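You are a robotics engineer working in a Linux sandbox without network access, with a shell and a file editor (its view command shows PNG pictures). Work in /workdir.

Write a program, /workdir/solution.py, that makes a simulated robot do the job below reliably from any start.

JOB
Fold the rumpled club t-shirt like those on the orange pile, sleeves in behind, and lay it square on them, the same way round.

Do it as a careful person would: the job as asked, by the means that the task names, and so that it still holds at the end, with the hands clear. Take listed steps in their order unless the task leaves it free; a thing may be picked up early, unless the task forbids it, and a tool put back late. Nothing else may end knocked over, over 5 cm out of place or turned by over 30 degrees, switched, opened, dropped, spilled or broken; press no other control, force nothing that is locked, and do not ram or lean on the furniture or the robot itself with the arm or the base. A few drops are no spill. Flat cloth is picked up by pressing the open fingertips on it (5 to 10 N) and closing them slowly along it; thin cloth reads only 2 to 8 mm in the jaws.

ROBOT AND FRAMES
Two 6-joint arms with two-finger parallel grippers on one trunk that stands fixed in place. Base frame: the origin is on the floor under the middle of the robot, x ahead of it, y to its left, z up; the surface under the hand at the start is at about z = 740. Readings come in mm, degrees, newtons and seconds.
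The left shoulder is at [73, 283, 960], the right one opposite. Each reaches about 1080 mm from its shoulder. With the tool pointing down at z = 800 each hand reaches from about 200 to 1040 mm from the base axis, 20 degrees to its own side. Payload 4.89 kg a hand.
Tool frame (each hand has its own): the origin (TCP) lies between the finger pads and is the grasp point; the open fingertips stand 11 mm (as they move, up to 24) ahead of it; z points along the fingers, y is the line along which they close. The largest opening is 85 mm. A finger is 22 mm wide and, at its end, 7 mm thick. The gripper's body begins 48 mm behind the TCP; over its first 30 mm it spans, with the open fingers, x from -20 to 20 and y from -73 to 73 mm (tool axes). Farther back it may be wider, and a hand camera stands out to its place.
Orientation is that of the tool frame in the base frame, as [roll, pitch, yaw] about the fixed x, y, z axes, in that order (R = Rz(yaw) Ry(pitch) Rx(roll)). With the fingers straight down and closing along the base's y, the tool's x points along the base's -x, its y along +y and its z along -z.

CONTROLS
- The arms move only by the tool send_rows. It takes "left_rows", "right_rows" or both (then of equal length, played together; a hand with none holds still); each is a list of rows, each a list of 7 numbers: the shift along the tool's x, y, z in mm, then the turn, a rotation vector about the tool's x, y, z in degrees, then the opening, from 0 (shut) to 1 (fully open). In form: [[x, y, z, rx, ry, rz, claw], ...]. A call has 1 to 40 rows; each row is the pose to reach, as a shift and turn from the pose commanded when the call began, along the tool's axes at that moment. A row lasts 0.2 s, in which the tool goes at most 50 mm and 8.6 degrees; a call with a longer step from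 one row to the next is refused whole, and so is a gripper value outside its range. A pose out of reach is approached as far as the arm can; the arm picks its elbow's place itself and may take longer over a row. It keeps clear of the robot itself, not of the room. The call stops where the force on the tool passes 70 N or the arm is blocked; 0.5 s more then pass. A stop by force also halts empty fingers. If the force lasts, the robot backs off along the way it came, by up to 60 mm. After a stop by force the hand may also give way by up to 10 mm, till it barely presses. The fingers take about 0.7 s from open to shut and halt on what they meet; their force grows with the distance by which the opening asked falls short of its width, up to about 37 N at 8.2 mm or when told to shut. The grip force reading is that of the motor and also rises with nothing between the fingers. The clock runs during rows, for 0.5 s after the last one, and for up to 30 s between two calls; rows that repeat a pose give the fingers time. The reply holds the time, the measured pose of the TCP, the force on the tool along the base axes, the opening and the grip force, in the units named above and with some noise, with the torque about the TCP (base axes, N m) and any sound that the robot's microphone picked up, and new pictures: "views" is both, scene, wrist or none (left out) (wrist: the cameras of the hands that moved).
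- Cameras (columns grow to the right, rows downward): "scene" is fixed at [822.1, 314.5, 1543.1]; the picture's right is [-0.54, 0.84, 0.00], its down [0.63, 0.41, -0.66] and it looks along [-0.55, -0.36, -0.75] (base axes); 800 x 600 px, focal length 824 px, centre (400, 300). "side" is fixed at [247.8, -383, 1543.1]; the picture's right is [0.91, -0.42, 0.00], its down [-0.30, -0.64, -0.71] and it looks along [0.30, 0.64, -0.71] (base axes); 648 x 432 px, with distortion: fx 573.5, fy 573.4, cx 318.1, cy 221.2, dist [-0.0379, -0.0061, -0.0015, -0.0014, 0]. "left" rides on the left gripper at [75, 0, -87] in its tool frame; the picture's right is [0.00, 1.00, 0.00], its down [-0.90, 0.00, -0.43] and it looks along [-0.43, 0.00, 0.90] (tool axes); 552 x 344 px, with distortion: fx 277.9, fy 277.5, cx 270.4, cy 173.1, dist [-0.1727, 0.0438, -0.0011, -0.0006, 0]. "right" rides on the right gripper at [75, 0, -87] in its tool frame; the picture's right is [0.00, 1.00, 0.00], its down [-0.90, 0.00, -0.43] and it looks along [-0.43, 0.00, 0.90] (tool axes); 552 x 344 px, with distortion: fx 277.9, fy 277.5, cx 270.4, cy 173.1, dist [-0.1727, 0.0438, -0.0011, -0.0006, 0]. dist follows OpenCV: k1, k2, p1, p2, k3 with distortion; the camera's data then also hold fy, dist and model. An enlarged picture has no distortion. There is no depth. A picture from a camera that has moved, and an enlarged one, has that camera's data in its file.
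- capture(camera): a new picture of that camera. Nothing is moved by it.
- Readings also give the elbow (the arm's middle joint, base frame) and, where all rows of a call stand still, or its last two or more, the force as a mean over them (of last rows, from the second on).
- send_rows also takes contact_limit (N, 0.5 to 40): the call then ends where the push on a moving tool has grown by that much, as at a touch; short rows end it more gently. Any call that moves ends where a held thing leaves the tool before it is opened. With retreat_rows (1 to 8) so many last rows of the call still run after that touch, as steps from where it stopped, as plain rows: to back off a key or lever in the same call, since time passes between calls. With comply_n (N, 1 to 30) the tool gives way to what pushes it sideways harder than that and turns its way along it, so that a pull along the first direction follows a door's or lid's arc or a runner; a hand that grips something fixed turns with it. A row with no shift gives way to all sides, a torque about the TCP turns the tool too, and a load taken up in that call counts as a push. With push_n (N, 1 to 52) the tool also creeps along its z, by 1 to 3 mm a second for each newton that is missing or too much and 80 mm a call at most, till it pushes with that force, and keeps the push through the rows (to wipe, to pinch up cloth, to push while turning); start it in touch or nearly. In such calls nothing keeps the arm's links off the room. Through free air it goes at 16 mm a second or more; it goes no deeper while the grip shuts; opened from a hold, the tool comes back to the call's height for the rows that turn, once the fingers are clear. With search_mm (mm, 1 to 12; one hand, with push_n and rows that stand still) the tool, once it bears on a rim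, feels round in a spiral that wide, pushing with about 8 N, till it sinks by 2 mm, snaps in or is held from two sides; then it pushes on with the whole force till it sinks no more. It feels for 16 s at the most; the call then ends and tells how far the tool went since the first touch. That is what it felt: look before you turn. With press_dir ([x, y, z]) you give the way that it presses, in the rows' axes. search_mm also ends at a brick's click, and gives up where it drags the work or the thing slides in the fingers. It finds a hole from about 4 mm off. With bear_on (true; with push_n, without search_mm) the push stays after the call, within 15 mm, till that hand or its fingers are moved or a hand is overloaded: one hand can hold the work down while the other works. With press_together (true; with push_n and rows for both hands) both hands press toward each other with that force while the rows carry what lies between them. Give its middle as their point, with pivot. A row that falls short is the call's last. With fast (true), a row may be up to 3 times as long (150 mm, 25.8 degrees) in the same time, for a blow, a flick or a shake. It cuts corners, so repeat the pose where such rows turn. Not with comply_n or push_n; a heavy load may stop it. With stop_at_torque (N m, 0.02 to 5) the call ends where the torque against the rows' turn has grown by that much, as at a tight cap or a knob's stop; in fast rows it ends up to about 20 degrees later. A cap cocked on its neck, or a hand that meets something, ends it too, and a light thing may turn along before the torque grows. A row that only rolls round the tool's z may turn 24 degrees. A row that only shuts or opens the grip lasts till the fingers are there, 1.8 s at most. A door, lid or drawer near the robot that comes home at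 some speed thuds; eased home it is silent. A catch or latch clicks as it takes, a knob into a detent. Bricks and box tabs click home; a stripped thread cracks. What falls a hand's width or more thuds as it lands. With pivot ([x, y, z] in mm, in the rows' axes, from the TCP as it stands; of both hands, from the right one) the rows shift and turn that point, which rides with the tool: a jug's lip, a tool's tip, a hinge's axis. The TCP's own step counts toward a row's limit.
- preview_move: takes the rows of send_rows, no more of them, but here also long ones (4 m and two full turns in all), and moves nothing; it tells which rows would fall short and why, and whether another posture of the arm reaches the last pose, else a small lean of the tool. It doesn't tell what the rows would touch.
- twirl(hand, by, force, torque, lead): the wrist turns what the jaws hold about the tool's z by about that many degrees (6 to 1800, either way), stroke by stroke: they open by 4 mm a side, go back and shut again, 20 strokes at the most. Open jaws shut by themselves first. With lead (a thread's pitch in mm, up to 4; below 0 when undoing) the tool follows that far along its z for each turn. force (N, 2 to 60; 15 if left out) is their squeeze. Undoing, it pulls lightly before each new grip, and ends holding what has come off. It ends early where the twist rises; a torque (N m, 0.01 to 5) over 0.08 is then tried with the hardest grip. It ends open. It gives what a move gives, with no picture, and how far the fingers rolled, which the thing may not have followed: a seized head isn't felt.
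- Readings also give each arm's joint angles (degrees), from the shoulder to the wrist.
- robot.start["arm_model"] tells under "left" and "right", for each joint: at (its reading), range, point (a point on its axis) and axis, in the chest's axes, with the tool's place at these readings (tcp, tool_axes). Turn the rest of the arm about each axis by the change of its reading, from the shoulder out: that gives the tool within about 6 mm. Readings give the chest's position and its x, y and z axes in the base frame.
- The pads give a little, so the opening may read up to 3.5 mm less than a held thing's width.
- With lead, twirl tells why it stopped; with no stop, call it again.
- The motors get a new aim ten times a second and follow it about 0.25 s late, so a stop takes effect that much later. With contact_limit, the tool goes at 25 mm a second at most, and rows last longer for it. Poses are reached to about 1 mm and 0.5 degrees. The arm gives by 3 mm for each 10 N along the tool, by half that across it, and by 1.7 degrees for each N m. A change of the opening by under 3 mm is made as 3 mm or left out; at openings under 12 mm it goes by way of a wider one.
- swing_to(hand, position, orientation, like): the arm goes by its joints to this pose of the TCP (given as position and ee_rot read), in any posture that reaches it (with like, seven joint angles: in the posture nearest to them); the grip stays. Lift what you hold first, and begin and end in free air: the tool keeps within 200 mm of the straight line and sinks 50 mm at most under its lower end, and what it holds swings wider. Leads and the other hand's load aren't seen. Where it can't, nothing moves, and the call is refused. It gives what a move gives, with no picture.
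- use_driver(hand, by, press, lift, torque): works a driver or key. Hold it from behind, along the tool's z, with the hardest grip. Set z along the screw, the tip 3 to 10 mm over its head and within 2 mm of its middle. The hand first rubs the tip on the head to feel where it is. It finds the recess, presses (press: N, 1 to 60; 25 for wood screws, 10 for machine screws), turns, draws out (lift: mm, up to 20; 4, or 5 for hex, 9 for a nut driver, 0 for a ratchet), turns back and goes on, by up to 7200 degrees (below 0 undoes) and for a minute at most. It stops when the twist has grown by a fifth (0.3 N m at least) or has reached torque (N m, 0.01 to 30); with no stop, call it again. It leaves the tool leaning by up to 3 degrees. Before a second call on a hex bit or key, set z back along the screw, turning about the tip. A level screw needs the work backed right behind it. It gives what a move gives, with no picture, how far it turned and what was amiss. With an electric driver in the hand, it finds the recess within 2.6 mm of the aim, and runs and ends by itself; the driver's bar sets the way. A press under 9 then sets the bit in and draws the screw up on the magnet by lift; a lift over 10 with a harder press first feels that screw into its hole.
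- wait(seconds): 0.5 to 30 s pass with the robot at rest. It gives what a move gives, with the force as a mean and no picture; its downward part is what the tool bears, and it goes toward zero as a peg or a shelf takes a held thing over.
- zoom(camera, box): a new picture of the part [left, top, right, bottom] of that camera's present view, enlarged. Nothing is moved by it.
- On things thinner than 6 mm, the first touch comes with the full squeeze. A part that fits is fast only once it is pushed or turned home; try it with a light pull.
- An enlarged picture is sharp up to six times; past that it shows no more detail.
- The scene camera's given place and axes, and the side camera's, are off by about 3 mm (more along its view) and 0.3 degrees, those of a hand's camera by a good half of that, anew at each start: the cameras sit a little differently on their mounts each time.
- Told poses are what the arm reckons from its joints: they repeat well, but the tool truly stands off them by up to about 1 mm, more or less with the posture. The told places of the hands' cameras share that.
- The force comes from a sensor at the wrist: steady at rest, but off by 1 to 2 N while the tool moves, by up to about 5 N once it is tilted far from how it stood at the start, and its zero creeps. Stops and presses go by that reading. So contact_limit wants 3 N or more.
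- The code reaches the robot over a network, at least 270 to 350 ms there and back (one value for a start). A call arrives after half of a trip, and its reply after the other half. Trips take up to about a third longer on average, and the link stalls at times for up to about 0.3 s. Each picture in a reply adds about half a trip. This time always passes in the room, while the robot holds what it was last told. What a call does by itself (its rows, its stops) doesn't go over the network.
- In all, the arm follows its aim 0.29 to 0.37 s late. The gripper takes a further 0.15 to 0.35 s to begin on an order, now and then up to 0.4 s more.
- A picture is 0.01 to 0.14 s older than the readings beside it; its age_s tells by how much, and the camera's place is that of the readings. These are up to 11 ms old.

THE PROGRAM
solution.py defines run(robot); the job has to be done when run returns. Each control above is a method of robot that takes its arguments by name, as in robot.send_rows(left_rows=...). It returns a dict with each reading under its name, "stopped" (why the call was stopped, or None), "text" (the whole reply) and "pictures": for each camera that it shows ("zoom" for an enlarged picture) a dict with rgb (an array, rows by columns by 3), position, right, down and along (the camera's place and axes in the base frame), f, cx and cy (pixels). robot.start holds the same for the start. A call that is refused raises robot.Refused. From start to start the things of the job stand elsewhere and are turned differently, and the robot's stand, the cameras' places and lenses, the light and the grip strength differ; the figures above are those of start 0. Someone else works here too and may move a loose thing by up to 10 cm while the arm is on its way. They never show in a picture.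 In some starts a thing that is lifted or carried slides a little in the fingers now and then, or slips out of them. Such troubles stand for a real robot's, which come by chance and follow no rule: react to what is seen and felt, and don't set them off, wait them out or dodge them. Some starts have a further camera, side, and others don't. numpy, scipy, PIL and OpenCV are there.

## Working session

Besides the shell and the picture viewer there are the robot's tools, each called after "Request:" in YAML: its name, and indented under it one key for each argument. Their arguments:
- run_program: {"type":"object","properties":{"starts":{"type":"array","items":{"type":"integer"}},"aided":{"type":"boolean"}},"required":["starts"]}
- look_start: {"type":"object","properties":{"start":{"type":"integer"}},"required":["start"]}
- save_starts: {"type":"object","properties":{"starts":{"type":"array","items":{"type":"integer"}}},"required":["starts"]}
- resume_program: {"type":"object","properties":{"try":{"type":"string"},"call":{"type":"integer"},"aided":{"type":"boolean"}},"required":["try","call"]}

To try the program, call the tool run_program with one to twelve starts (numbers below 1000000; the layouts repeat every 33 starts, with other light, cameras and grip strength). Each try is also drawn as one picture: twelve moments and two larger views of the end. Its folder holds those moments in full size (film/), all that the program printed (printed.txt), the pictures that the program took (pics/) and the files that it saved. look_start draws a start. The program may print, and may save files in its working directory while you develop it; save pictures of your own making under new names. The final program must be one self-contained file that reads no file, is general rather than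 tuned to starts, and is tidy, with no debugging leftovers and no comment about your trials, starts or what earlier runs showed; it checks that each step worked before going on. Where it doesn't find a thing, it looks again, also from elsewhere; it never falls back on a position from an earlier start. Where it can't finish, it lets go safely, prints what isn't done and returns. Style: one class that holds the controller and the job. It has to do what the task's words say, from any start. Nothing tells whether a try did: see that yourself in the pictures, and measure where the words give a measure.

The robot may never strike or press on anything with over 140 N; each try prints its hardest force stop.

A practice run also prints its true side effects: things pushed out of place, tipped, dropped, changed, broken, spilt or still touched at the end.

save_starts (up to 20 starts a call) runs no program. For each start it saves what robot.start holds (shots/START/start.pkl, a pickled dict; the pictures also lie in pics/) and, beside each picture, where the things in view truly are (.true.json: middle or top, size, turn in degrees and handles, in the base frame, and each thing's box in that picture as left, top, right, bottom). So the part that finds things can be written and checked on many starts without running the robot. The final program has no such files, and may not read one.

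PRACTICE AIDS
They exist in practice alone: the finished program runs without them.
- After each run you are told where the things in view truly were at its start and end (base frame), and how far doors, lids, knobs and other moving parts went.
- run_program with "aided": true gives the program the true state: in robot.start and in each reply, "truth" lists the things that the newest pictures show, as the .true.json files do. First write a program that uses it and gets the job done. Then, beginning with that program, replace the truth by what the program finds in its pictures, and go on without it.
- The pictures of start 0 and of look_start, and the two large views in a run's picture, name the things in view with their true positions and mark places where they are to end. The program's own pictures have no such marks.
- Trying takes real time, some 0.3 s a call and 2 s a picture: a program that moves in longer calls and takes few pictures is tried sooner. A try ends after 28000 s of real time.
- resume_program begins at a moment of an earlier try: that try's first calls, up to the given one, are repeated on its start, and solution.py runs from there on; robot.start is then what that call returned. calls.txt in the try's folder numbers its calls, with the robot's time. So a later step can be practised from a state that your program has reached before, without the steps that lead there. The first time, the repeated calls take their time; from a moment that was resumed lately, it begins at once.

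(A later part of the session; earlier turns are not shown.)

```bash
cd /workdir/dev; sed -n 1,420p main.py
```

```text
"""Folds the rumpled t-shirt like those on the pile and lays it square on them.

Points and directions on the table are complex numbers, x + iy, in mm. A pose
is the array [x, y, z of the shut fingertips, yaw, lean x, lean y, opening]; the
lean is the way, and the angle in degrees, by which the hand is off the vertical.
"""
from contextlib import suppress
from itertools import islice, permutations, product
from types import SimpleNamespace

import cv2
import numpy as np
from scipy.ndimage import gaussian_filter1d, map_coordinates, maximum_filter1d
from scipy.spatial.transform import Rotation

HANDS = {"left": 1, "right": -1}
POINTING_DOWN = Rotation.from_euler("y", 180, degrees=True)
TABLE = 740.0
TRAVEL = 870.0           # height at which empty hands pass over everything
HANG = 1320.0            # height at which the shirt hangs clear of the table
OPEN = 85.0
TIP = 24.0               # TCP to the shut fingertips
WRIST = 266.0            # shut fingertips to the wrist
WRIST_ASIDE, WRIST_AHEAD = 134.0, 100.0
WRIST_TURN = 165.0
ARM_RANGE = (105.0, 798.0)
MOST_LEAN, MOST_LEAN_ALOFT = 35.0, 68.0
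HEM, LENGTH, SPAN = 335.0, 487.0, 540.0   # the shirt when it lies flat
HEM_TAPER = 2.0          # the folds lie this far inside the pile's edges, as they ease out later
SHOULDER_TAPERS = (25.0, 20.0)            # the same at the shoulder, for the first fold and the second
TIME_LIMIT = 1600.0


def turn(degrees):
    return np.exp(1j * np.radians(degrees))


def heading(direction):
    return np.degrees(np.angle(direction))


def unit(direction):
    return direction / abs(direction)


def capped(direction, most):
    return direction * most / np.maximum(abs(direction), most)


def make_pose(point, z, yaw, lean=0j, opening=0.0):
    return np.array([point.real, point.imag, z, yaw, lean.real, lean.imag, opening])


def point_of(pose):
    return pose[..., 0] + 1j * pose[..., 1]


def lean_of(pose):
    return pose[..., 4] + 1j * pose[..., 5]


class ShirtFolder:
    """The two arms' controller, the seeing, and the job.

    A step that goes wrong raises RuntimeError; the job then puts the cloth down,
    looks at it afresh and goes on from whatever state it is in.
    """

    def __init__(self, robot):
        self.robot = robot
        self.reading = robot.start
        chest = np.array(robot.start["chest position"], float)
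        self.shoulder = {h: chest + robot.start["arm_model"][h]["point"][0] for h in HANDS}
        self.opening = {h: min(OPEN, robot.start[h + "_width"]) for h in HANDS}
        self.empty_width = dict.fromkeys(HANDS, 0.0)
        self.rng = np.random.default_rng(0)
        self.lead, self.aid = HANDS     # the hand on the shirt's side, the hand on the pile's side
        self.pile = None
        self.pile_top = TABLE + 40
        self.pile_bare = False          # whether the last look showed the pile whole, with nothing on it
        self.near_edge = None
        self.far_wall = self.side_wall = np.inf
        self.whereabouts = None         # middle of the shirt, as last seen or laid
        self.frame = None               # hem's middle and way to the collar, once it lay flat
        self.last_held = []             # where the hands last set the cloth down
        self.tries = dict.fromkeys(("toss", "hem", "flap", "bite", "stack"), 0)
        self.troubles = 0               # steps in a row that went wrong

    # ------------------------------------------------------------------ arms

    @staticmethod
    def tool(poses):
        """TCP positions and rotations of an array of poses."""
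        zero = np.zeros(len(poses))
        rotation = (Rotation.from_rotvec(np.c_[-poses[:, 5], poses[:, 4], zero], degrees=True)
                    * Rotation.from_rotvec(np.c_[zero, zero, poses[:, 3]], degrees=True) * POINTING_DOWN)
        return poses[:, :3] - rotation.apply([0, 0, TIP]), rotation

    def from_base(self, hand, point):
        return point - complex(*self.shoulder[hand][:2])

    def arm_heading(self, hand, point):
        return heading(self.wrist(hand, point, 0, 0j)[0])

    def wrist_yaw(self, hand, point, yaw):
        """The yaw, give or take whole turns, that the wrist can take at this point."""
        ahead = self.arm_heading(hand, point)
        return ahead + heading(turn(yaw - ahead))

    def pose(self, hand):
        """The hand's pose as it is read."""
        rotation = Rotation.from_euler("xyz", self.reading[hand + "_ee_rot"], degrees=True)
        up = rotation.apply([0, 0, -1])
        tip = np.array(self.reading[hand + "_position"]) - TIP * up
        lean = turn(heading(complex(*up[:2]))) * np.degrees(np.arccos(min(up[2], 1.0)))
        upright = Rotation.from_rotvec([lean.imag, -lean.real, 0], degrees=True) * rotation
        yaw = (upright * POINTING_DOWN.inv()).as_rotvec(degrees=True)[2]
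        point = point_of(tip)
        return make_pose(point, tip[2], self.wrist_yaw(hand, point, yaw), lean, self.opening[hand])

    def wrist(self, hand, point, z, lean):
        """The heading of the arm's plane, and the forearm's end in that plane as out + i up."""
        angle = np.radians(abs(lean))
        up = np.sin(angle) * turn(heading(lean))
        flange = self.from_base(hand, point) + WRIST * up
        out = np.sqrt(np.maximum(abs(flange) ** 2 - WRIST_ASIDE ** 2, 0))
        plane = flange / (out - 1j * HANDS[hand] * WRIST_ASIDE)
        tilt = np.arctan2((up * plane.conj()).real, np.cos(angle))
        height = z - self.shoulder[hand][2] + WRIST * np.cos(angle)
        return plane, out + 1j * height - WRIST_AHEAD * np.exp(-1j * tilt)

    def leaned(self, hand, poses, way=None, slack=0.0):
        """The poses, each with the least added lean that brings it in reach; else None."""
        poses = np.array(poses, float, ndmin=2)
        point = point_of(poses)[:, None]
        extra = np.array(sorted(np.arange(-90, 90.5, 0.5), key=abs))
        way = unit(self.from_base(hand, point)) if way is None else way
        most = np.interp(poses[:, 2:3], [self.pile_top + 70, self.pile_top + 130], [MOST_LEAN, MOST_LEAN_ALOFT])
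        lean = capped(capped(lean_of(poses)[:, None], MOST_LEAN) + extra * way, most)
        wrist = self.wrist(hand, point, poses[:, 2:3], lean)[1]
        side = HANDS[self.lead]
        foremost = point.real + np.maximum(50, 70 + WRIST * np.radians(lean.real))
        outermost = side * point.imag + np.maximum(110, 70 + WRIST * np.radians(side * lean.imag))
        miss = np.max([ARM_RANGE[0] - wrist.real, 170 - abs(wrist), abs(wrist) - ARM_RANGE[1],
                       foremost - self.far_wall, outermost - self.side_wall], axis=0).clip(0)
        if miss.min(axis=1).max() > slack:
            return None
        lean = lean[np.arange(len(poses)), miss.argmin(axis=1)]
        ahead = self.arm_heading(hand, point[:, 0])
        poses[:, 3:6] = np.c_[poses[:, 3].clip(ahead - WRIST_TURN, ahead + WRIST_TURN), lean.real, lean.imag]
        return poses

    def reaches(self, paths, lean=MOST_LEAN):
        """Whether each hand gets to all poses of its path with no more than this lean."""
        reached = [self.leaned(hand, path) for hand, path in paths.items()]
        return all(poses is not None and abs(lean_of(poses)).max() < lean + 0.1 for poses in reached)

    def rows_along(self, paths, step=46.0, swing=7.8):
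        """One pose a row for each hand, along straight legs through the paths' poses; None if out of reach."""
        last = {hand: self.pose(hand) for hand in paths}
        rows = {hand: [last[hand]] for hand in paths}
        for goals in zip(*paths.values()):
            legs, cost = {}, np.full(40, 1e-6)
            for hand, goal in zip(paths, goals):
                leg = self.leaned(hand, np.linspace(last[hand], goal, 41)[1:], slack=10)
                if leg is None:
                    return None
                last[hand], legs[hand] = goal, np.vstack([rows[hand][-1], leg])
                position, rotation = self.tool(legs[hand])
                cost = np.max([cost, np.linalg.norm(np.diff(position, axis=0), axis=1) / step,
                               np.degrees((rotation[:-1].inv() * rotation[1:]).magnitude()) / swing], axis=0)
            spent = np.r_[0, np.cumsum(cost)]
            marks = np.linspace(0, spent[-1], int(np.ceil(spent[-1])) + 1)[1:]
            for hand, leg in legs.items():
                rows[hand].extend(np.transpose([np.interp(marks, spent, column) for column in leg.T]))
        return {hand: np.array(poses[1:]) for hand, poses in rows.items()}

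    def as_call(self, rows):
        """Poses as the robot takes them: shifts and turns along the tools' present axes."""
        call = {}
        for hand, poses in rows.items():
            position, rotation = self.tool(poses)
            origin, axes = self.tool(self.pose(hand)[None])
            back = axes[0].inv()
            turns = (back * rotation).as_rotvec(degrees=True)
            for before, now in zip(turns, turns[1:]):
                if np.linalg.norm(now - before) > 180:      # keep on the same way past half a turn
                    now *= 1 - 360 / np.linalg.norm(now)
            claw = np.clip(poses[:, 6] / OPEN, 0, 1)
            call[hand + "_rows"] = np.c_[back.apply(position - origin), turns, claw].tolist()
        return call

    def preview(self, rows):
        """What the robot says it would make of the rows."""
        count = len(next(iter(rows.values())))
        picks = np.linspace(count - 1, 0, min(count, 40))[::-1].round().astype(int)
        return self.robot.preview_move(**self.as_call({hand: poses[picks] for hand, poses in rows.items()}))["text"]

    def can_follow(self, paths):
        """Whether the hands can go through their paths from where they are, clear of each other."""
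        rows = self.reaches(paths) and self.rows_along(paths)
        return bool(rows) and "fall short" not in self.preview(rows)

    def play(self, rows, **options):
        """Sends poses as rows and checks that the hands got there, or to the touch that was asked for."""
        for first in range(0, len(next(iter(rows.values()))), 40):
            part = {hand: np.array(poses[first:first + 40]) for hand, poses in rows.items()}
            try:
                self.reading = self.robot.send_rows(**self.as_call(part), **options)
            except (RuntimeError, self.robot.Refused):
                self.reading = self.robot.wait(seconds=0.5)     # a call that breaks off may still have moved the arms
            self.opening.update({hand: poses[-1, 6] for hand, poses in part.items()})
            stopped = self.reading.get("stopped")
            if stopped and "as much as was asked" in stopped:
                return
            if stopped:
                raise RuntimeError(stopped)
            for hand, poses in part.items():
                if np.linalg.norm(self.pose(hand)[:3] - poses[-1, :3]) > (40 if "push_n" in options else 16):
                    raise RuntimeError(f"the {hand} hand fell short")

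    def move(self, paths, step=46.0, **options):
        """Moves the hands together, each through its list of poses, leaning apart if the arms would meet."""
        for ahead, apart in ((0, 0), (0, 10), (0, 20), (0, 32), (24, 10), (40, 10)):
            leaning = {hand: path + make_pose(0j, 0, 0, complex(ahead, HANDS[hand] * apart))
                       for hand, path in paths.items()}
            rows = self.rows_along(leaning, step, 22.0 if options.get("fast") else 7.8)
            if rows is None:
                raise RuntimeError("a hand cannot reach its goal")
            if "other arm" not in self.preview(rows):
                self.play(rows, **options)
                return
        raise RuntimeError("the arms would meet")

    def shifted(self, hand, shift=0j, rise=0.0, opening=None):
        pose = self.pose(hand)
        pose[:3] += shift.real, shift.imag, rise
        if opening is not None:
            pose[6] = opening
        return pose

    # ----------------------------------------------------------------- grips

    def thickness(self, hand):
        return self.reading[hand + "_width"] - self.empty_width[hand]

    def holds(self, hand):
        return self.opening[hand] == 0 and 0.3 < self.thickness(hand) < 20

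    def check_hold(self, hands):
        for hand in hands:
            if not self.holds(hand):
                raise RuntimeError(f"the {hand} hand holds no cloth")

    @staticmethod
    def grip(spot, sweep, width=40.0, lean=None, surface=TABLE):
        """A pinch: one finger stands at the spot, the other sweeps the cloth up to it.

        A surface above the table is the highest that the cloth may lie; the fingers feel for it from there.
        """
        return SimpleNamespace(spot=spot, sweep=sweep, width=width, surface=surface,
                               lean=-3 * sweep if lean is None else lean)

    def hand_fits(self, pose):
        """Whether fingers, knuckles and camera keep clear of the pile and the wall."""
        position, rotation = self.tool(pose[None])
        finger = pose[6] / 2
        sections = (11, 0, finger + 8, 18), (14, 0, finger + 24, -20), (20, 0, 73, -48), (20, 80, 25, -65)
        parts = position + rotation[0].apply([[x * wide + ahead, y * across, z] for x in (-1, 1) for y in (-1, 1)
                                              for wide, ahead, across, z in sections])
        low = (point_of(parts[parts[:, 2] < self.pile_top + 12]) - self.pile.middle) / self.pile.axis
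        on_pile = (abs(low.real) < self.pile.length / 2 + 20) & (abs(low.imag) < self.pile.width / 2 + 20)
        return parts[:, 0].max() < self.far_wall - 10 and (pose[2] > self.pile_top - 5 or not on_pile.any())

    def stance(self, hand, grip, camera_way=None):
        """The pose with the open fingertips pressed on the grip's place; None if there is none."""
        if camera_way is None:
            camera_way = -1 + 0.6j * HANDS[hand]
        ahead = self.arm_heading(hand, grip.spot)
        yaws = [self.wrist_yaw(hand, grip.spot, heading(grip.sweep) + quarter) for quarter in (90, -90)]
        yaw = min((y for y in yaws if abs(y - ahead) < WRIST_TURN - 10), key=lambda y: (turn(y) / camera_way).real)
        pose = make_pose(grip.spot - grip.sweep * grip.width / 2, grip.surface, yaw, grip.lean, grip.width)
        poses = self.leaned(hand, [pose, pose + make_pose(grip.sweep * grip.width / 2, 25, 0)], 1j * grip.sweep)
        if poses is None:
            return None
        pose[4:6] = max(poses[:, 4:6], key=np.linalg.norm)
        rotation = self.tool(pose[None])[1][0]
        finger = 57.15 * np.sqrt(1 - (grip.width / 114.3 - 0.092) ** 2) - 32.4 - TIP
        tips = rotation.apply([[x, y * (grip.width / 2 + 7), finger] for x in (-11, 11) for y in (-1, 1)])
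        pose[2] -= tips[:, 2].min() + 1
        return pose if self.hand_fits(pose) else None

    def stances(self, grips):
        """A stance for each hand, with the cameras turned apart; None if a hand has none."""
        middle = np.mean([grip.spot for grip in grips.values()])
        apart = len(grips) == 2 and abs(grips["left"].spot - middle) < 160
        stances = {hand: self.stance(hand, grip, grip.spot - middle if apart else None)
                   for hand, grip in grips.items()}
        return None if any(stance is None for stance in stances.values()) else stances

    def descents(self, stances, heights=(TRAVEL - TABLE, 0)):
        """Paths down to the stances, by way of these heights above them; an idle hand keeps aside."""
        return {hand: [self.drawn_in(hand, stances[hand] + make_pose(0j, height, 0)) if hand in stances
                       else self.parked(hand) for height in heights] for hand in HANDS}

    def can_pinch(self, grips):
        stances = self.stances(grips)
        return stances is not None and self.can_follow(self.descents(stances))

    def pinch(self, grips):
        """Pinches the cloth up with one hand or both."""
        stances = self.stances(grips)
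        if stances is None:
            raise RuntimeError("the cloth is out of reach")
        rise = max(grip.surface for grip in grips.values()) - TABLE
        self.move(self.descents(stances, [TRAVEL - TABLE]))
        for _ in range(3):
            if len(grips) == 1 or self.can_follow(self.descents(stances, [55, 0])):
                break
            for hand, grip in grips.items():
                grip.lean += 8j * HANDS[hand]
            stances = self.stances(grips) or stances
        self.move(self.descents(stances, [55]))
        self.play(self.rows_along({hand: path for hand, path in self.descents(stances, [28, 10, -rise]).items()
                                   if hand in grips}), contact_limit=8 if rise else 14)
        if any(self.pose(hand)[2] > stances[hand][2] + 20 for hand in grips):
            raise RuntimeError("a finger came down on something")
        closing = {}
        for hand, grip in grips.items():
            widths = np.r_[np.linspace(grip.width, 12, int(grip.width / 6))[1:], 0, 0, 0]
            ways = np.minimum(np.arange(len(widths)) * 6.0, grip.width) / 2
            closing[hand] = [self.shifted(hand, grip.sweep * way, 0, width) for way, width in zip(ways, widths)]
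        self.play(closing, push_n=6)
        loose = [hand for hand in grips if self.reading[hand + "_gripper_force"] < 12]
        if loose:
            self.play({hand: [self.shifted(hand, opening=3.2), self.shifted(hand, opening=0)] for hand in loose})
        self.check_hold(grips)

    def let_go(self, ways, opening=32.0):
        """Opens the hands and lifts each off, brushing the freed edge along its way."""
        self.last_held = [point_of(self.pose(hand)) for hand in ways]
        self.play({hand: [self.shifted(hand, 0j, 3, opening)] * 4 for hand in ways})
        paths = {}
        for hand, way in ways.items():
            off = self.drawn_in(hand, self.shifted(hand, 35 * way, 40))
            paths[hand] = [off, self.drawn_in(hand, make_pose(point_of(off), max(TRAVEL, off[2]), off[3], 0j, opening))]
        self.move(paths)

    def drawn_in(self, hand, pose):
        """The pose, shifted toward the hand's parking place as far as reach demands."""
        for point in np.linspace(point_of(pose), point_of(self.parked(hand)), 100):
            pose = make_pose(point, pose[2], pose[3], lean_of(pose), pose[6])
            if self.reaches({hand: [pose]}):
                break
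        return pose

    def parked(self, hand):
        return make_pose(complex(*self.shoulder[hand][:2]) + 380, 1050, 0, 0j, OPEN)

    # ---------------------------------------------------------------- seeing

    def viewpoint(self, hand, target, height):
        """A pose from which the hand's camera looks down on the target, or toward it."""
        for point in np.linspace(target, point_of(self.parked(hand)), 30):
            lean = 14 - np.degrees(np.arctan((target - point).real / (height + 100 - TABLE)))
            pose = make_pose(point + 30, height, 0, complex(lean), OPEN)
            reached = self.leaned(hand, pose)
            if reached is not None and abs(lean_of(reached[0]) - lean) < 1:
                break
        return pose

    def chart(self, hand, middle, z, region=None, half=520):
        """A map of the plane z at 1 mm a pixel, drawn from the hand's camera.

        With a region (points round it), that part is drawn from enlarged pictures.
        """
        lens = self.robot.start["pictures"][hand]
        rows, columns = lens["rgb"].shape[:2]
        corner = middle - half * (1 + 1j)
        view = SimpleNamespace(corner=corner, image=np.zeros((2 * half, 2 * half, 3), np.uint8),
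                               seen=np.zeros((2 * half, 2 * half), bool))

        def draw(box):
            picture = self.robot.zoom(camera=hand, box=[int(v) for v in box])["pictures"]["zoom"]
            axes = np.array([picture["right"], picture["down"], picture["along"]], float)
            view.eye = np.array(picture["position"], float)
            plane = np.c_[[0, 1, 0], [1, 0, 0], np.array([corner.real, corner.imag, z]) - view.eye]
            to_picture = np.array([[picture["f"], 0, picture["cx"]], [0, picture["f"], picture["cy"]], [0, 0, 1]])
            down, across = np.indices(picture["rgb"].shape[:2])
            down, across = (down - picture["cy"]) / picture["f"], (across - picture["cx"]) / picture["f"]
            past_fingers = ((down < 0.1) | (abs(across) < 0.32)) & (down < 0.5)
            layers = cv2.warpPerspective(np.dstack([picture["rgb"], 255 * past_fingers]).astype(np.uint8),
                                         to_picture @ axes @ plane, view.seen.shape,
                                         flags=cv2.INTER_LINEAR | cv2.WARP_INVERSE_MAP)
            fresh = layers[..., 3] == 255
            view.image[fresh], view.seen[fresh] = layers[..., :3][fresh], True
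            return axes

        axes = draw([0, 0, columns, rows])
        if region is not None:
            rays = (np.c_[region.real, region.imag, np.full(len(region), z)] - view.eye) @ axes.T
            rays = rays[:, :2] / rays[:, 2:]
            pixels = lens["f"] * rays * (1 + lens["dist"][0] * np.minimum((rays ** 2).sum(1), 1))[:, None]
            pixels += lens["cx"], lens["cy"]
            low, high = pixels.min(axis=0) - 12, pixels.max(axis=0) + 12
            size = np.array([columns, rows]) / 2.6
            counts = np.ceil((high - low) / (0.94 * size)).astype(int)
            for index in np.ndindex(*counts):
                start = low + (high - low) * (np.array(index) + 0.5) / counts - size / 2
                start = np.clip(start, 0, [columns, rows] - size)
                draw([*start, *(start + size)])
        red, green, blue = cv2.split(cv2.GaussianBlur(view.image.astype(np.float32), (0, 0), 1))
        view.orange = (blue < 0.45 * red) & (green < 0.72 * red) & (red > 30)
        return view

    @staticmethod
    def sample(view, layer, points):
        points = points - view.corner
        return map_coordinates(layer.astype(np.float32), [points.real, points.imag], order=1)
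```

```bash
cd /workdir/dev; sed -n 420,790p main.py
```

```text
    def garments(self, view):
        """The orange patches of a map, largest first, each with its outline and its print."""
        solid = cv2.morphologyEx(view.orange.astype(np.uint8), cv2.MORPH_OPEN, np.ones((5, 5), np.uint8))
        contours = cv2.findContours(solid, cv2.RETR_EXTERNAL, cv2.CHAIN_APPROX_NONE)[0]
        unseen = cv2.dilate((~view.seen).astype(np.uint8), np.ones((9, 9), np.uint8), borderValue=1)
        found = []
        for contour in sorted(contours, key=cv2.contourArea, reverse=True):
            if cv2.contourArea(contour) < 4000:
                break
            mask = cv2.drawContours(np.zeros_like(solid), [contour], -1, 1, cv2.FILLED) > 0
            red, green, _ = np.median(view.image[mask], axis=0)
            if green > 0.6 * red:
                continue
            white = point_of(np.argwhere(mask & ~view.orange & (view.image[..., 1] > 1.5 * green))) + view.corner
            line = gaussian_filter1d(contour[:, 0, ::-1].astype(float), 2, axis=0, mode="wrap")
            line = point_of(np.vstack([line, line[:1]])) + view.corner
            run = np.r_[0, np.cumsum(abs(np.diff(line)))]
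            line = np.interp(np.arange(0, run[-1], 2), run, line)
            if (line.conj() * np.roll(line, -1)).imag.sum() < 0:
                line = line[::-1]
            found.append(SimpleNamespace(
                view=view, mask=mask, area=mask.sum(), outline=line, whole=not unseen[mask].any(),
                middle=complex(line.real.min() + line.real.max(), line.imag.min() + line.imag.max()) / 2,
                inward=1j * unit(np.roll(line, -6) - np.roll(line, 6) + 1e-9),
                white=white, logo=white.mean() if len(white) > 600 else None))
        return found

    @staticmethod
    def edge(points, stations):
        """How far the outline goes along its second axis, at stations along its first."""
        near = abs(points.real - np.reshape(stations, (-1, 1))) < 2.5
        return np.where(near, points.imag, -1e3).max(axis=1)

    def fit_box(self, outline, axis):
        """Middle, axis, length and width of a folded garment that lies about along the axis."""
        middle = outline.mean()
        for _ in range(3):
            local = (outline - middle) / axis
            stations = np.linspace(0.7 * local.real.min(), 0.7 * local.real.max(), 25)
            left, right = self.edge(local, stations), -self.edge(local.conj(), stations)
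            slope, offset = np.polyfit(stations, (left + right) / 2, 1)
            width = np.median(left - right)
            across = np.linspace(-0.35, 0.35, 25) * width
            front = np.percentile(self.edge(1j * local, across), 75)
            back = -np.percentile(self.edge(-1j * local, across), 75)
            middle, axis = middle + axis * complex((front + back) / 2, offset), axis * unit(1 + 1j * slope)
        local = (outline - middle) / axis
        return SimpleNamespace(middle=middle, axis=axis, length=front - back, width=width,
                               sticks_out=max(abs(local.real).max() - (front - back) / 2,
                                              abs(local.imag).max() - width / 2))

    def as_packet(self, garment):
        """The garment's box, its axis toward the collar, if it is folded with the print up."""
        if garment.logo is None or not garment.whole or not 38000 < garment.area < 72000:
            return None
        angle = cv2.minAreaRect(np.c_[garment.outline.real, garment.outline.imag].astype(np.float32))[2]
        axes = turn(angle + np.arange(0, 360, 90))
        box = self.fit_box(garment.outline, axes[((garment.outline.mean() - garment.logo) / axes).real.argmax()])
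        box.logo, box.print_area = garment.logo, len(garment.white)
        return box if garment.area > 0.88 * box.length * box.width and box.sticks_out < 30 else None

    @staticmethod
    def rim(box, margin=0.0):
        """Points round a box."""
        corners = np.array([1 + 1j, -1 + 1j, -1 - 1j, 1 - 1j, 1 + 1j])
        points = np.interp(np.linspace(0, 4, 41), np.arange(5), corners)
        return box.middle + box.axis * (points.real * (box.length / 2 + margin)
                                        + 1j * points.imag * (box.width / 2 + margin))

    def see_pile(self, middle, z):
        """The orange patch with a print that lies about at the pile's place, or None."""
        view = self.chart(self.aid, middle, z, middle + 175 * turn(np.arange(0, 360, 45)), 330)
        patches = [g for g in self.garments(view) if g.logo is not None and abs(g.outline - middle).min() < 170]
        return min(patches, key=lambda g: abs(g.logo - middle), default=None)

    def follow_pile(self):
        """Finds the pile anew: by its outline if it lies free, else by its print."""
        patch = self.see_pile(self.pile.middle, self.pile_top)
        box = patch and self.as_packet(patch)
        self.pile_bare = bool(box) and max(abs(box.length - self.pile.length), abs(box.width - self.pile.width)) < 8
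        if self.pile_bare:
            self.pile = box
        elif patch:
            logo = self.pile.logo
            for reach in (160, 110, 80):
                white = patch.white[abs(patch.white - logo) < reach]
                logo = white.mean() if len(white) else logo
            if abs(len(white) / self.pile.print_area - 1) < 0.15 and abs(logo - self.pile.logo) > 25:
                self.pile.middle += logo - self.pile.logo
                self.pile.logo = logo

    def see_shirt(self, region=None):
        """The shirt on the table from where the leading hand stands, or None."""
        view = self.chart(self.lead, self.whereabouts, TABLE + 6, region)
        foot, eye = self.rim(self.pile, 10), point_of(view.eye)
        top = eye + (foot - eye) * (view.eye[2] - TABLE) / (view.eye[2] - self.pile_top)
        pile = np.r_[foot, top] - view.corner
        hidden = cv2.fillConvexPoly(np.zeros(view.seen.shape, np.uint8),
                                    cv2.convexHull(np.c_[pile.imag, pile.real].astype(np.int32)), 1)
        view.orange &= hidden == 0
        shirts = [g for g in self.garments(view) if g.middle.real > self.near_edge - 30]
        return shirts[0] if shirts and shirts[0].area > 9000 else None

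    def look(self):
        """Raises both cameras, finds the pile anew and returns the shirt, or None."""
        elsewhere = [self.place() + LENGTH / 2 + shift for shift in (0, 250j, -150j, 200)]
        shirt = None
        for attempt in range(6):
            side = HANDS[self.lead]
            over_shirt = self.viewpoint(self.lead, self.whereabouts, 1265)
            apart = max(0.0, 330 - side * (over_shirt[1] - self.pile.middle.imag))
            self.move({self.lead: [over_shirt],
                       self.aid: [self.viewpoint(self.aid, self.pile.middle - 1j * side * apart, 1130)]})
            if attempt == 0:
                self.follow_pile()
            shirt = self.see_shirt()
            if shirt is None and not elsewhere:
                return None
            if shirt is None:
                self.whereabouts = elsewhere.pop(0)
                continue
            centred = abs(shirt.middle - self.whereabouts) < (90 if shirt.whole else 20)
            self.whereabouts = shirt.middle
            if centred:
                break
        return shirt and self.see_shirt(shirt.outline)

    def table_edge(self, view, start, way, band):
        """How far the table's top goes from the start, along the way."""
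        stations = np.arange(0, 760, 3.0)
        points = start + way * (stations[:, None] + 1j * band)
        covered = cv2.dilate((view.orange | ~view.seen).astype(np.uint8), np.ones((41, 41), np.uint8))
        bare = self.sample(view, covered == 0, points) > 0.99
        colour = np.log(np.dstack([self.sample(view, cv2.blur(view.image[..., c], (3, 3)), points)
                                   for c in range(3)]) + 5)
        reached = 0.0
        for i in range(2, len(stations) - 2):
            usable = bare[i - 2] & bare[i + 2]
            if usable.sum() >= 8:
                reached = stations[i]
                if abs(np.median((colour[i + 2] - colour[i - 2])[usable], axis=0)).max() > 0.2:
                    return reached + 6
        return reached

    def survey(self):
        """Finds the pile, its height, the shirt and the table's edges."""
        self.play({hand: [self.shifted(hand, opening=0)] for hand in HANDS})
        self.empty_width = {hand: self.reading[hand + "_width"] for hand in HANDS}
        for spot in (470 + 260j, 640 + 200j, 470 + 420j, 700 + 380j):
            spots = {"left": spot, "right": spot.conjugate()}
            self.move({hand: [self.viewpoint(hand, spots[hand], 1275)] for hand in HANDS})
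            seen = [g for hand in HANDS for g in self.garments(self.chart(hand, spots[hand] + 100, self.pile_top))]
            printed = [g for g in seen if g.logo is not None]
            if not printed:
                continue
            pile = max(printed, key=lambda g: (self.as_packet(g) is not None, g.area))
            others = [g for g in seen if abs(g.middle - pile.middle) > 170 and g.middle.real > 200]
            if others:
                self.whereabouts = max(others, key=lambda g: g.area).middle
                self.lead, self.aid = sorted(HANDS, key=lambda h: HANDS[h] * (pile.middle - self.whereabouts).imag)
                if self.measure_pile(pile.middle):
                    break
        else:
            raise RuntimeError("the pile and the shirt were not both found")
        side = HANDS[self.lead]
        self.move({self.lead: [self.viewpoint(self.lead, 470 + 1j * (self.whereabouts.imag + side * 150), 1275)],
                   self.aid: [self.parked(self.aid)]})
        view = self.chart(self.lead, self.whereabouts, TABLE, half=800)
        band = np.arange(-200, 200, 8.0)
        self.near_edge = self.whereabouts.real - self.table_edge(view, self.whereabouts, -1, band)
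        start = complex(self.near_edge + 230, self.whereabouts.imag)
        self.side_wall = side * start.imag + self.table_edge(view, start, 1j * side, band)
        start = complex(self.near_edge + 420, start.imag)
        self.move({self.lead: [self.viewpoint(self.lead, start, 1240)]})
        self.far_wall = start.real + self.table_edge(self.chart(self.lead, start, TABLE, half=800), start, 1, band)

    def print_height(self, middle, z):
        """The height of a print near the plane z, by its shift between two views; ends right above it."""
        sights = []
        for shift in (-140, 0):
            self.move({self.aid: [self.viewpoint(self.aid, middle + shift, 1130)], self.lead: [self.parked(self.lead)]})
            patch = self.see_pile(middle, z)
            if patch is None:
                return None
            sights.append((patch.logo, (patch.logo - point_of(patch.view.eye)) / (patch.view.eye[2] - z)))
        (first, first_slope), (second, second_slope) = sights
        return z + ((first - second) / (first_slope - second_slope)).real

    def measure_pile(self, middle):
        top = self.print_height(middle, self.pile_top)
        if top is None or not TABLE + 15 < top < TABLE + 120:
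            return False
        patch = self.see_pile(middle, top)
        self.pile, self.pile_top = patch and self.as_packet(patch), top
        return self.pile is not None

    # ----------------------------------------------------- reading the cloth

    @staticmethod
    def corners(shirt, span=10):
        """Indices of the outline's convex corners, and how sharply it turns at each point."""
        line = shirt.outline
        bend = heading((np.roll(line, -span) - line) / (line - np.roll(line, span) + 1e-9))
        return np.flatnonzero((bend > 35) & (bend == maximum_filter1d(bend, 2 * span + 1, mode="wrap"))), bend

    def straight_edges(self, shirt, shortest=HEM - 60):
        """Runs of the outline, from corner to corner and well away from the print, that could be the hem."""
        corners, count = self.corners(shirt)[0], len(shirt.outline)
        for first in corners:
            for last in corners:
                run = (first + np.arange((last - first) % count + 1)) % count
                points = shirt.outline[run]
                chord = points[-1] - points[0]
                if shortest < abs(chord) < HEM + 35 and 2 * len(run) < 1.2 * abs(chord):
                    to_print = LENGTH if shirt.logo is None else ((shirt.logo - points[0]) / unit(chord)).imag
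                    if abs(((points - points[0]) / unit(chord)).imag).max() < 50 and to_print > 205:
                        yield run

    def body(self, shirt, run):
        """The shirt's frame if the run is its hem and the body lies spread behind it."""
        first, last = shirt.outline[run[[0, -1]]]
        origin, axis = (first + last) / 2, 1j * unit(last - first)
        stations = np.arange(25, 235, 10.0)
        for _ in range(2):
            local = (shirt.outline - origin) / axis
            left, right = self.edge(local, stations), -self.edge(local.conj(), stations)
            if (left - right).min() < HEM - 45 or (left - right).max() > HEM + 45:
                return None
            slope, offset = np.polyfit(stations, (left + right) / 2, 1)
            hem = -self.edge(-1j * local, np.arange(-140, 141, 20.0))
            origin, axis = origin + axis * complex(np.median(hem), offset), axis * unit(1 + 1j * slope)
        local = (shirt.outline - origin) / axis
        top = self.edge(1j * local, np.arange(-120, 121, 5.0))
        upper = local.imag[local.real > 0.55 * LENGTH]
        if len(upper) == 0 or local.real.min() < -40:
            return None
        peaks = np.array([10 + top[10:24].argmax(), 25 + top[25:39].argmax()])
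        neck, shoulders = top[peaks], top[[3, -4]]
        flaw = max((HEM - (left - right).min()) / 14, np.ptp(hem) / 22, (LENGTH - min(neck)) / 17,
                   (LENGTH - 30 - min(shoulders)) / 22, (SPAN / 2 - min(upper.max(), -upper.min())) / 80)
        collar_out = min(neck - shoulders) > 8
        if collar_out:
            axis *= unit(complex(neck.mean(), 120 - 5 * peaks.mean()))
        return SimpleNamespace(origin=origin, axis=axis, run=run, length=neck.mean(), flaw=flaw, collar_out=collar_out)

    def stitched_edge(self, shirt):
        """The run of the outline with the hem's stitches along it and smooth cloth behind."""
        view = shirt.view
        shade = np.log(view.image[..., :2].sum(axis=2) + 5.0)
        points = shirt.outline[:, None] + shirt.inward[:, None] * np.arange(90)
        band = gaussian_filter1d(gaussian_filter1d(self.sample(view, shade, points), 5, axis=0, mode="wrap"), 0.8)
        groove = (np.minimum(band[:, 4:18], band[:, 14:28]) - band[:, 9:23]).max(axis=1)
        stitched = np.clip((groove - 0.015) / 0.03, 0, 1)
        smooth = np.clip(1.6 - abs(band[:, 36:] - band[:, 30:-6]).max(axis=1) / 0.16, 0, 1)

        def merit(run):
            return stitched[run[8:-8]].mean() * (0.3 + 0.7 * smooth[run[12:-12]].mean())

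        for shortest in (HEM - 60, HEM - 130):
            run = max(self.straight_edges(shirt, shortest), key=merit, default=None)
            if run is not None and merit(run) > 0.5:
                return run
        return None

    # ------------------------------------------------------------- spreading

    def place(self, half=0.0, margin=40.0, back=0.0):
        """Where the collar goes so that the spread shirt, hem far, and the hands keep off the pile."""
        side, x = HANDS[self.lead], max(self.near_edge + 35, 300) - back
        rim = self.rim(self.pile, margin)
        room = np.maximum(np.interp(rim.real - x, [100, 200, 225], [SPAN / 2, 230, 180]), half + 20)
        y = max(60, (side * rim.imag + room).max())
        return complex(x, side * min(y, self.side_wall - SPAN / 2))

    @staticmethod
    def abreast(stops, half, yaws):
        """Paths for two hands side by side, through stops of (middle, z, way ahead, lean ahead)."""
        return {hand: [make_pose(middle + 1j * HANDS[hand] * way * half, z, yaw + heading(way), lean * way)
                       for middle, z, way, lean in stops] for hand, yaw in yaws.items()}

    def held_pair(self):
        """Middle, way ahead and half distance of the two hands, and their yaws against that way."""
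        left, right = self.pose("left"), self.pose("right")
        across = point_of(left) - point_of(right)
        way = unit(across) / 1j
        return (point_of(left + right) / 2, way, abs(across) / 2,
                {"left": left[3] - heading(way), "right": right[3] - heading(way)})

    @staticmethod
    def lay_stops(start, length):
        """The hands' way from hanging the cloth over the start to setting its held edge down."""
        return [(start - 85, TABLE + length + 50, 1, 10), (start + 10, TABLE + length - 35, 1, 10),
                (start + length - 35, TABLE + 30, 1, 10), (start + length, TABLE + 12, 1, 10)]

    def lay_start(self, length, half, yaws):
        """The start of the roomiest lay that both hands reach; None if there is none."""
        for margin, back in [(40, 0), (30, 0)] + [(22, back) for back in range(0, 200, 10)]:
            start = self.place(half, margin, back)
            if self.can_follow(self.abreast([(start, HANG, 1, 0)] + self.lay_stops(start, length), half, yaws)):
                return start
        return None

    def hang_and_lay(self, length, widest, yaws=None, shake=False):
        """Lifts what both hands hold, pulls it taut, and lays it out away from the robot."""
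        middle, way, half, held_yaws = self.held_pair()
        lift = self.abreast([(middle, TABLE + 110, way, 0)], half, held_yaws)
        yaws = yaws or held_yaws
        start = self.lay_start(length, half, yaws)
        if start is None:
            raise RuntimeError("there is no place in reach to lay the shirt out")
        hanging = [(start, HANG - 40, 1, 0)]
        up = self.abreast(hanging, half, yaws)
        self.move({hand: [self.drawn_in(hand, *lift[hand])] + up[hand] for hand in HANDS})
        self.check_hold(HANDS)
        self.move(self.abreast(hanging, max(half, widest / 2), yaws), contact_limit=3.5)
        half = self.held_pair()[2] - 3
        start = self.lay_start(length, half, yaws) or start
        if shake:
            self.move(self.abreast([(start, HANG - drop, 1, 0) for drop in (145, 0) * 3], half, yaws), 148, fast=True)
        self.move(self.abreast(self.lay_stops(start, length), half, yaws))
        self.check_hold(HANDS)
        self.whereabouts = start + length / 2
        self.let_go(dict.fromkeys(HANDS, 1))

    def tips(self, shirt):
        """Grips across the outline's outlying tips; each has the tip's place and its merit."""
        line, rim = shirt.outline, self.rim(self.pile)
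        corners, bend = self.corners(shirt, 16)
        chance = 0.15 if self.tries["toss"] else 0.0
        for index in corners:
            out = unit(line[index] - (line[index - 16] + line[(index + 16) % len(line)]) / 2)
            tip = line[index] - 20 * out
            if abs(tip - rim).min() > 45 and tip.real > self.near_edge + 35:
                grip = self.grip(tip + 26j * out, 1j * out, 52, 8 * out)
                grip.tip, grip.held_before = tip, any(abs(tip - held) < 110 for held in self.last_held)
                grip.merit = min(bend[index], 110) + 0.5 * abs(line[index] - line.mean())
                grip.merit *= self.rng.uniform(1 - chance, 1 + chance)
                yield grip

    def toss_choices(self, tips):
        """Grips for a toss, best first: two fresh tips about a hem apart, at the worst a single tip."""
        choices = [(tip.merit - 100 * tip.held_before - 2000, {hand: tip})
                   for tip in tips for hand in (self.lead, self.aid)]
        for left, right in permutations(tips, 2):
            across = left.tip - right.tip
            if abs(across) > 172 and unit(across).imag > -0.4:
                merit = left.merit + right.merit - 0.5 * abs(abs(across) - HEM) - 200 * (unit(across).imag < 0.25)
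                merit -= (0, 50, 1000)[left.held_before + right.held_before]
                choices.append((merit, {"left": left, "right": right}))
        return [grips for _, grips in sorted(choices, key=lambda choice: -choice[0])]

    def edge_choices(self, tips, way):
        """Grips on the two ends of the edge that faces this way, best first."""
        ends = [sorted(tips, key=lambda grip: -(grip.tip / way / turn(slant)).real)[:2] for slant in (55, -55)]
        outward = complex(1, HANDS[self.lead])
        pairs = [sorted(pair, key=lambda grip: (grip.tip / outward).real) for pair in product(*ends)]
        return [{self.aid: near, self.lead: far} for near, far in pairs if abs(((far.tip - near.tip) / way).imag) > 240]

    def toss(self, shirt, way=None, length=410.0):
        """Opens the shirt by two tips, if possible those of the edge that faces this way; or draws it out by one."""
        tips = list(self.tips(shirt))
        choices = (self.edge_choices(tips, way) if way else []) + self.toss_choices(tips)
        grips = next(islice(filter(self.can_pinch, choices), min(self.troubles, 3), None), None)
        self.tries["toss"] += 1
        self.tries["hem"], self.frame = 0, None
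        if grips is None:
            raise RuntimeError("no tip of the shirt is in reach")
        self.pinch(grips)
        if len(grips) == 2:
            self.hang_and_lay(length, 580, {"left": -90, "right": 90}, shake=True)
```

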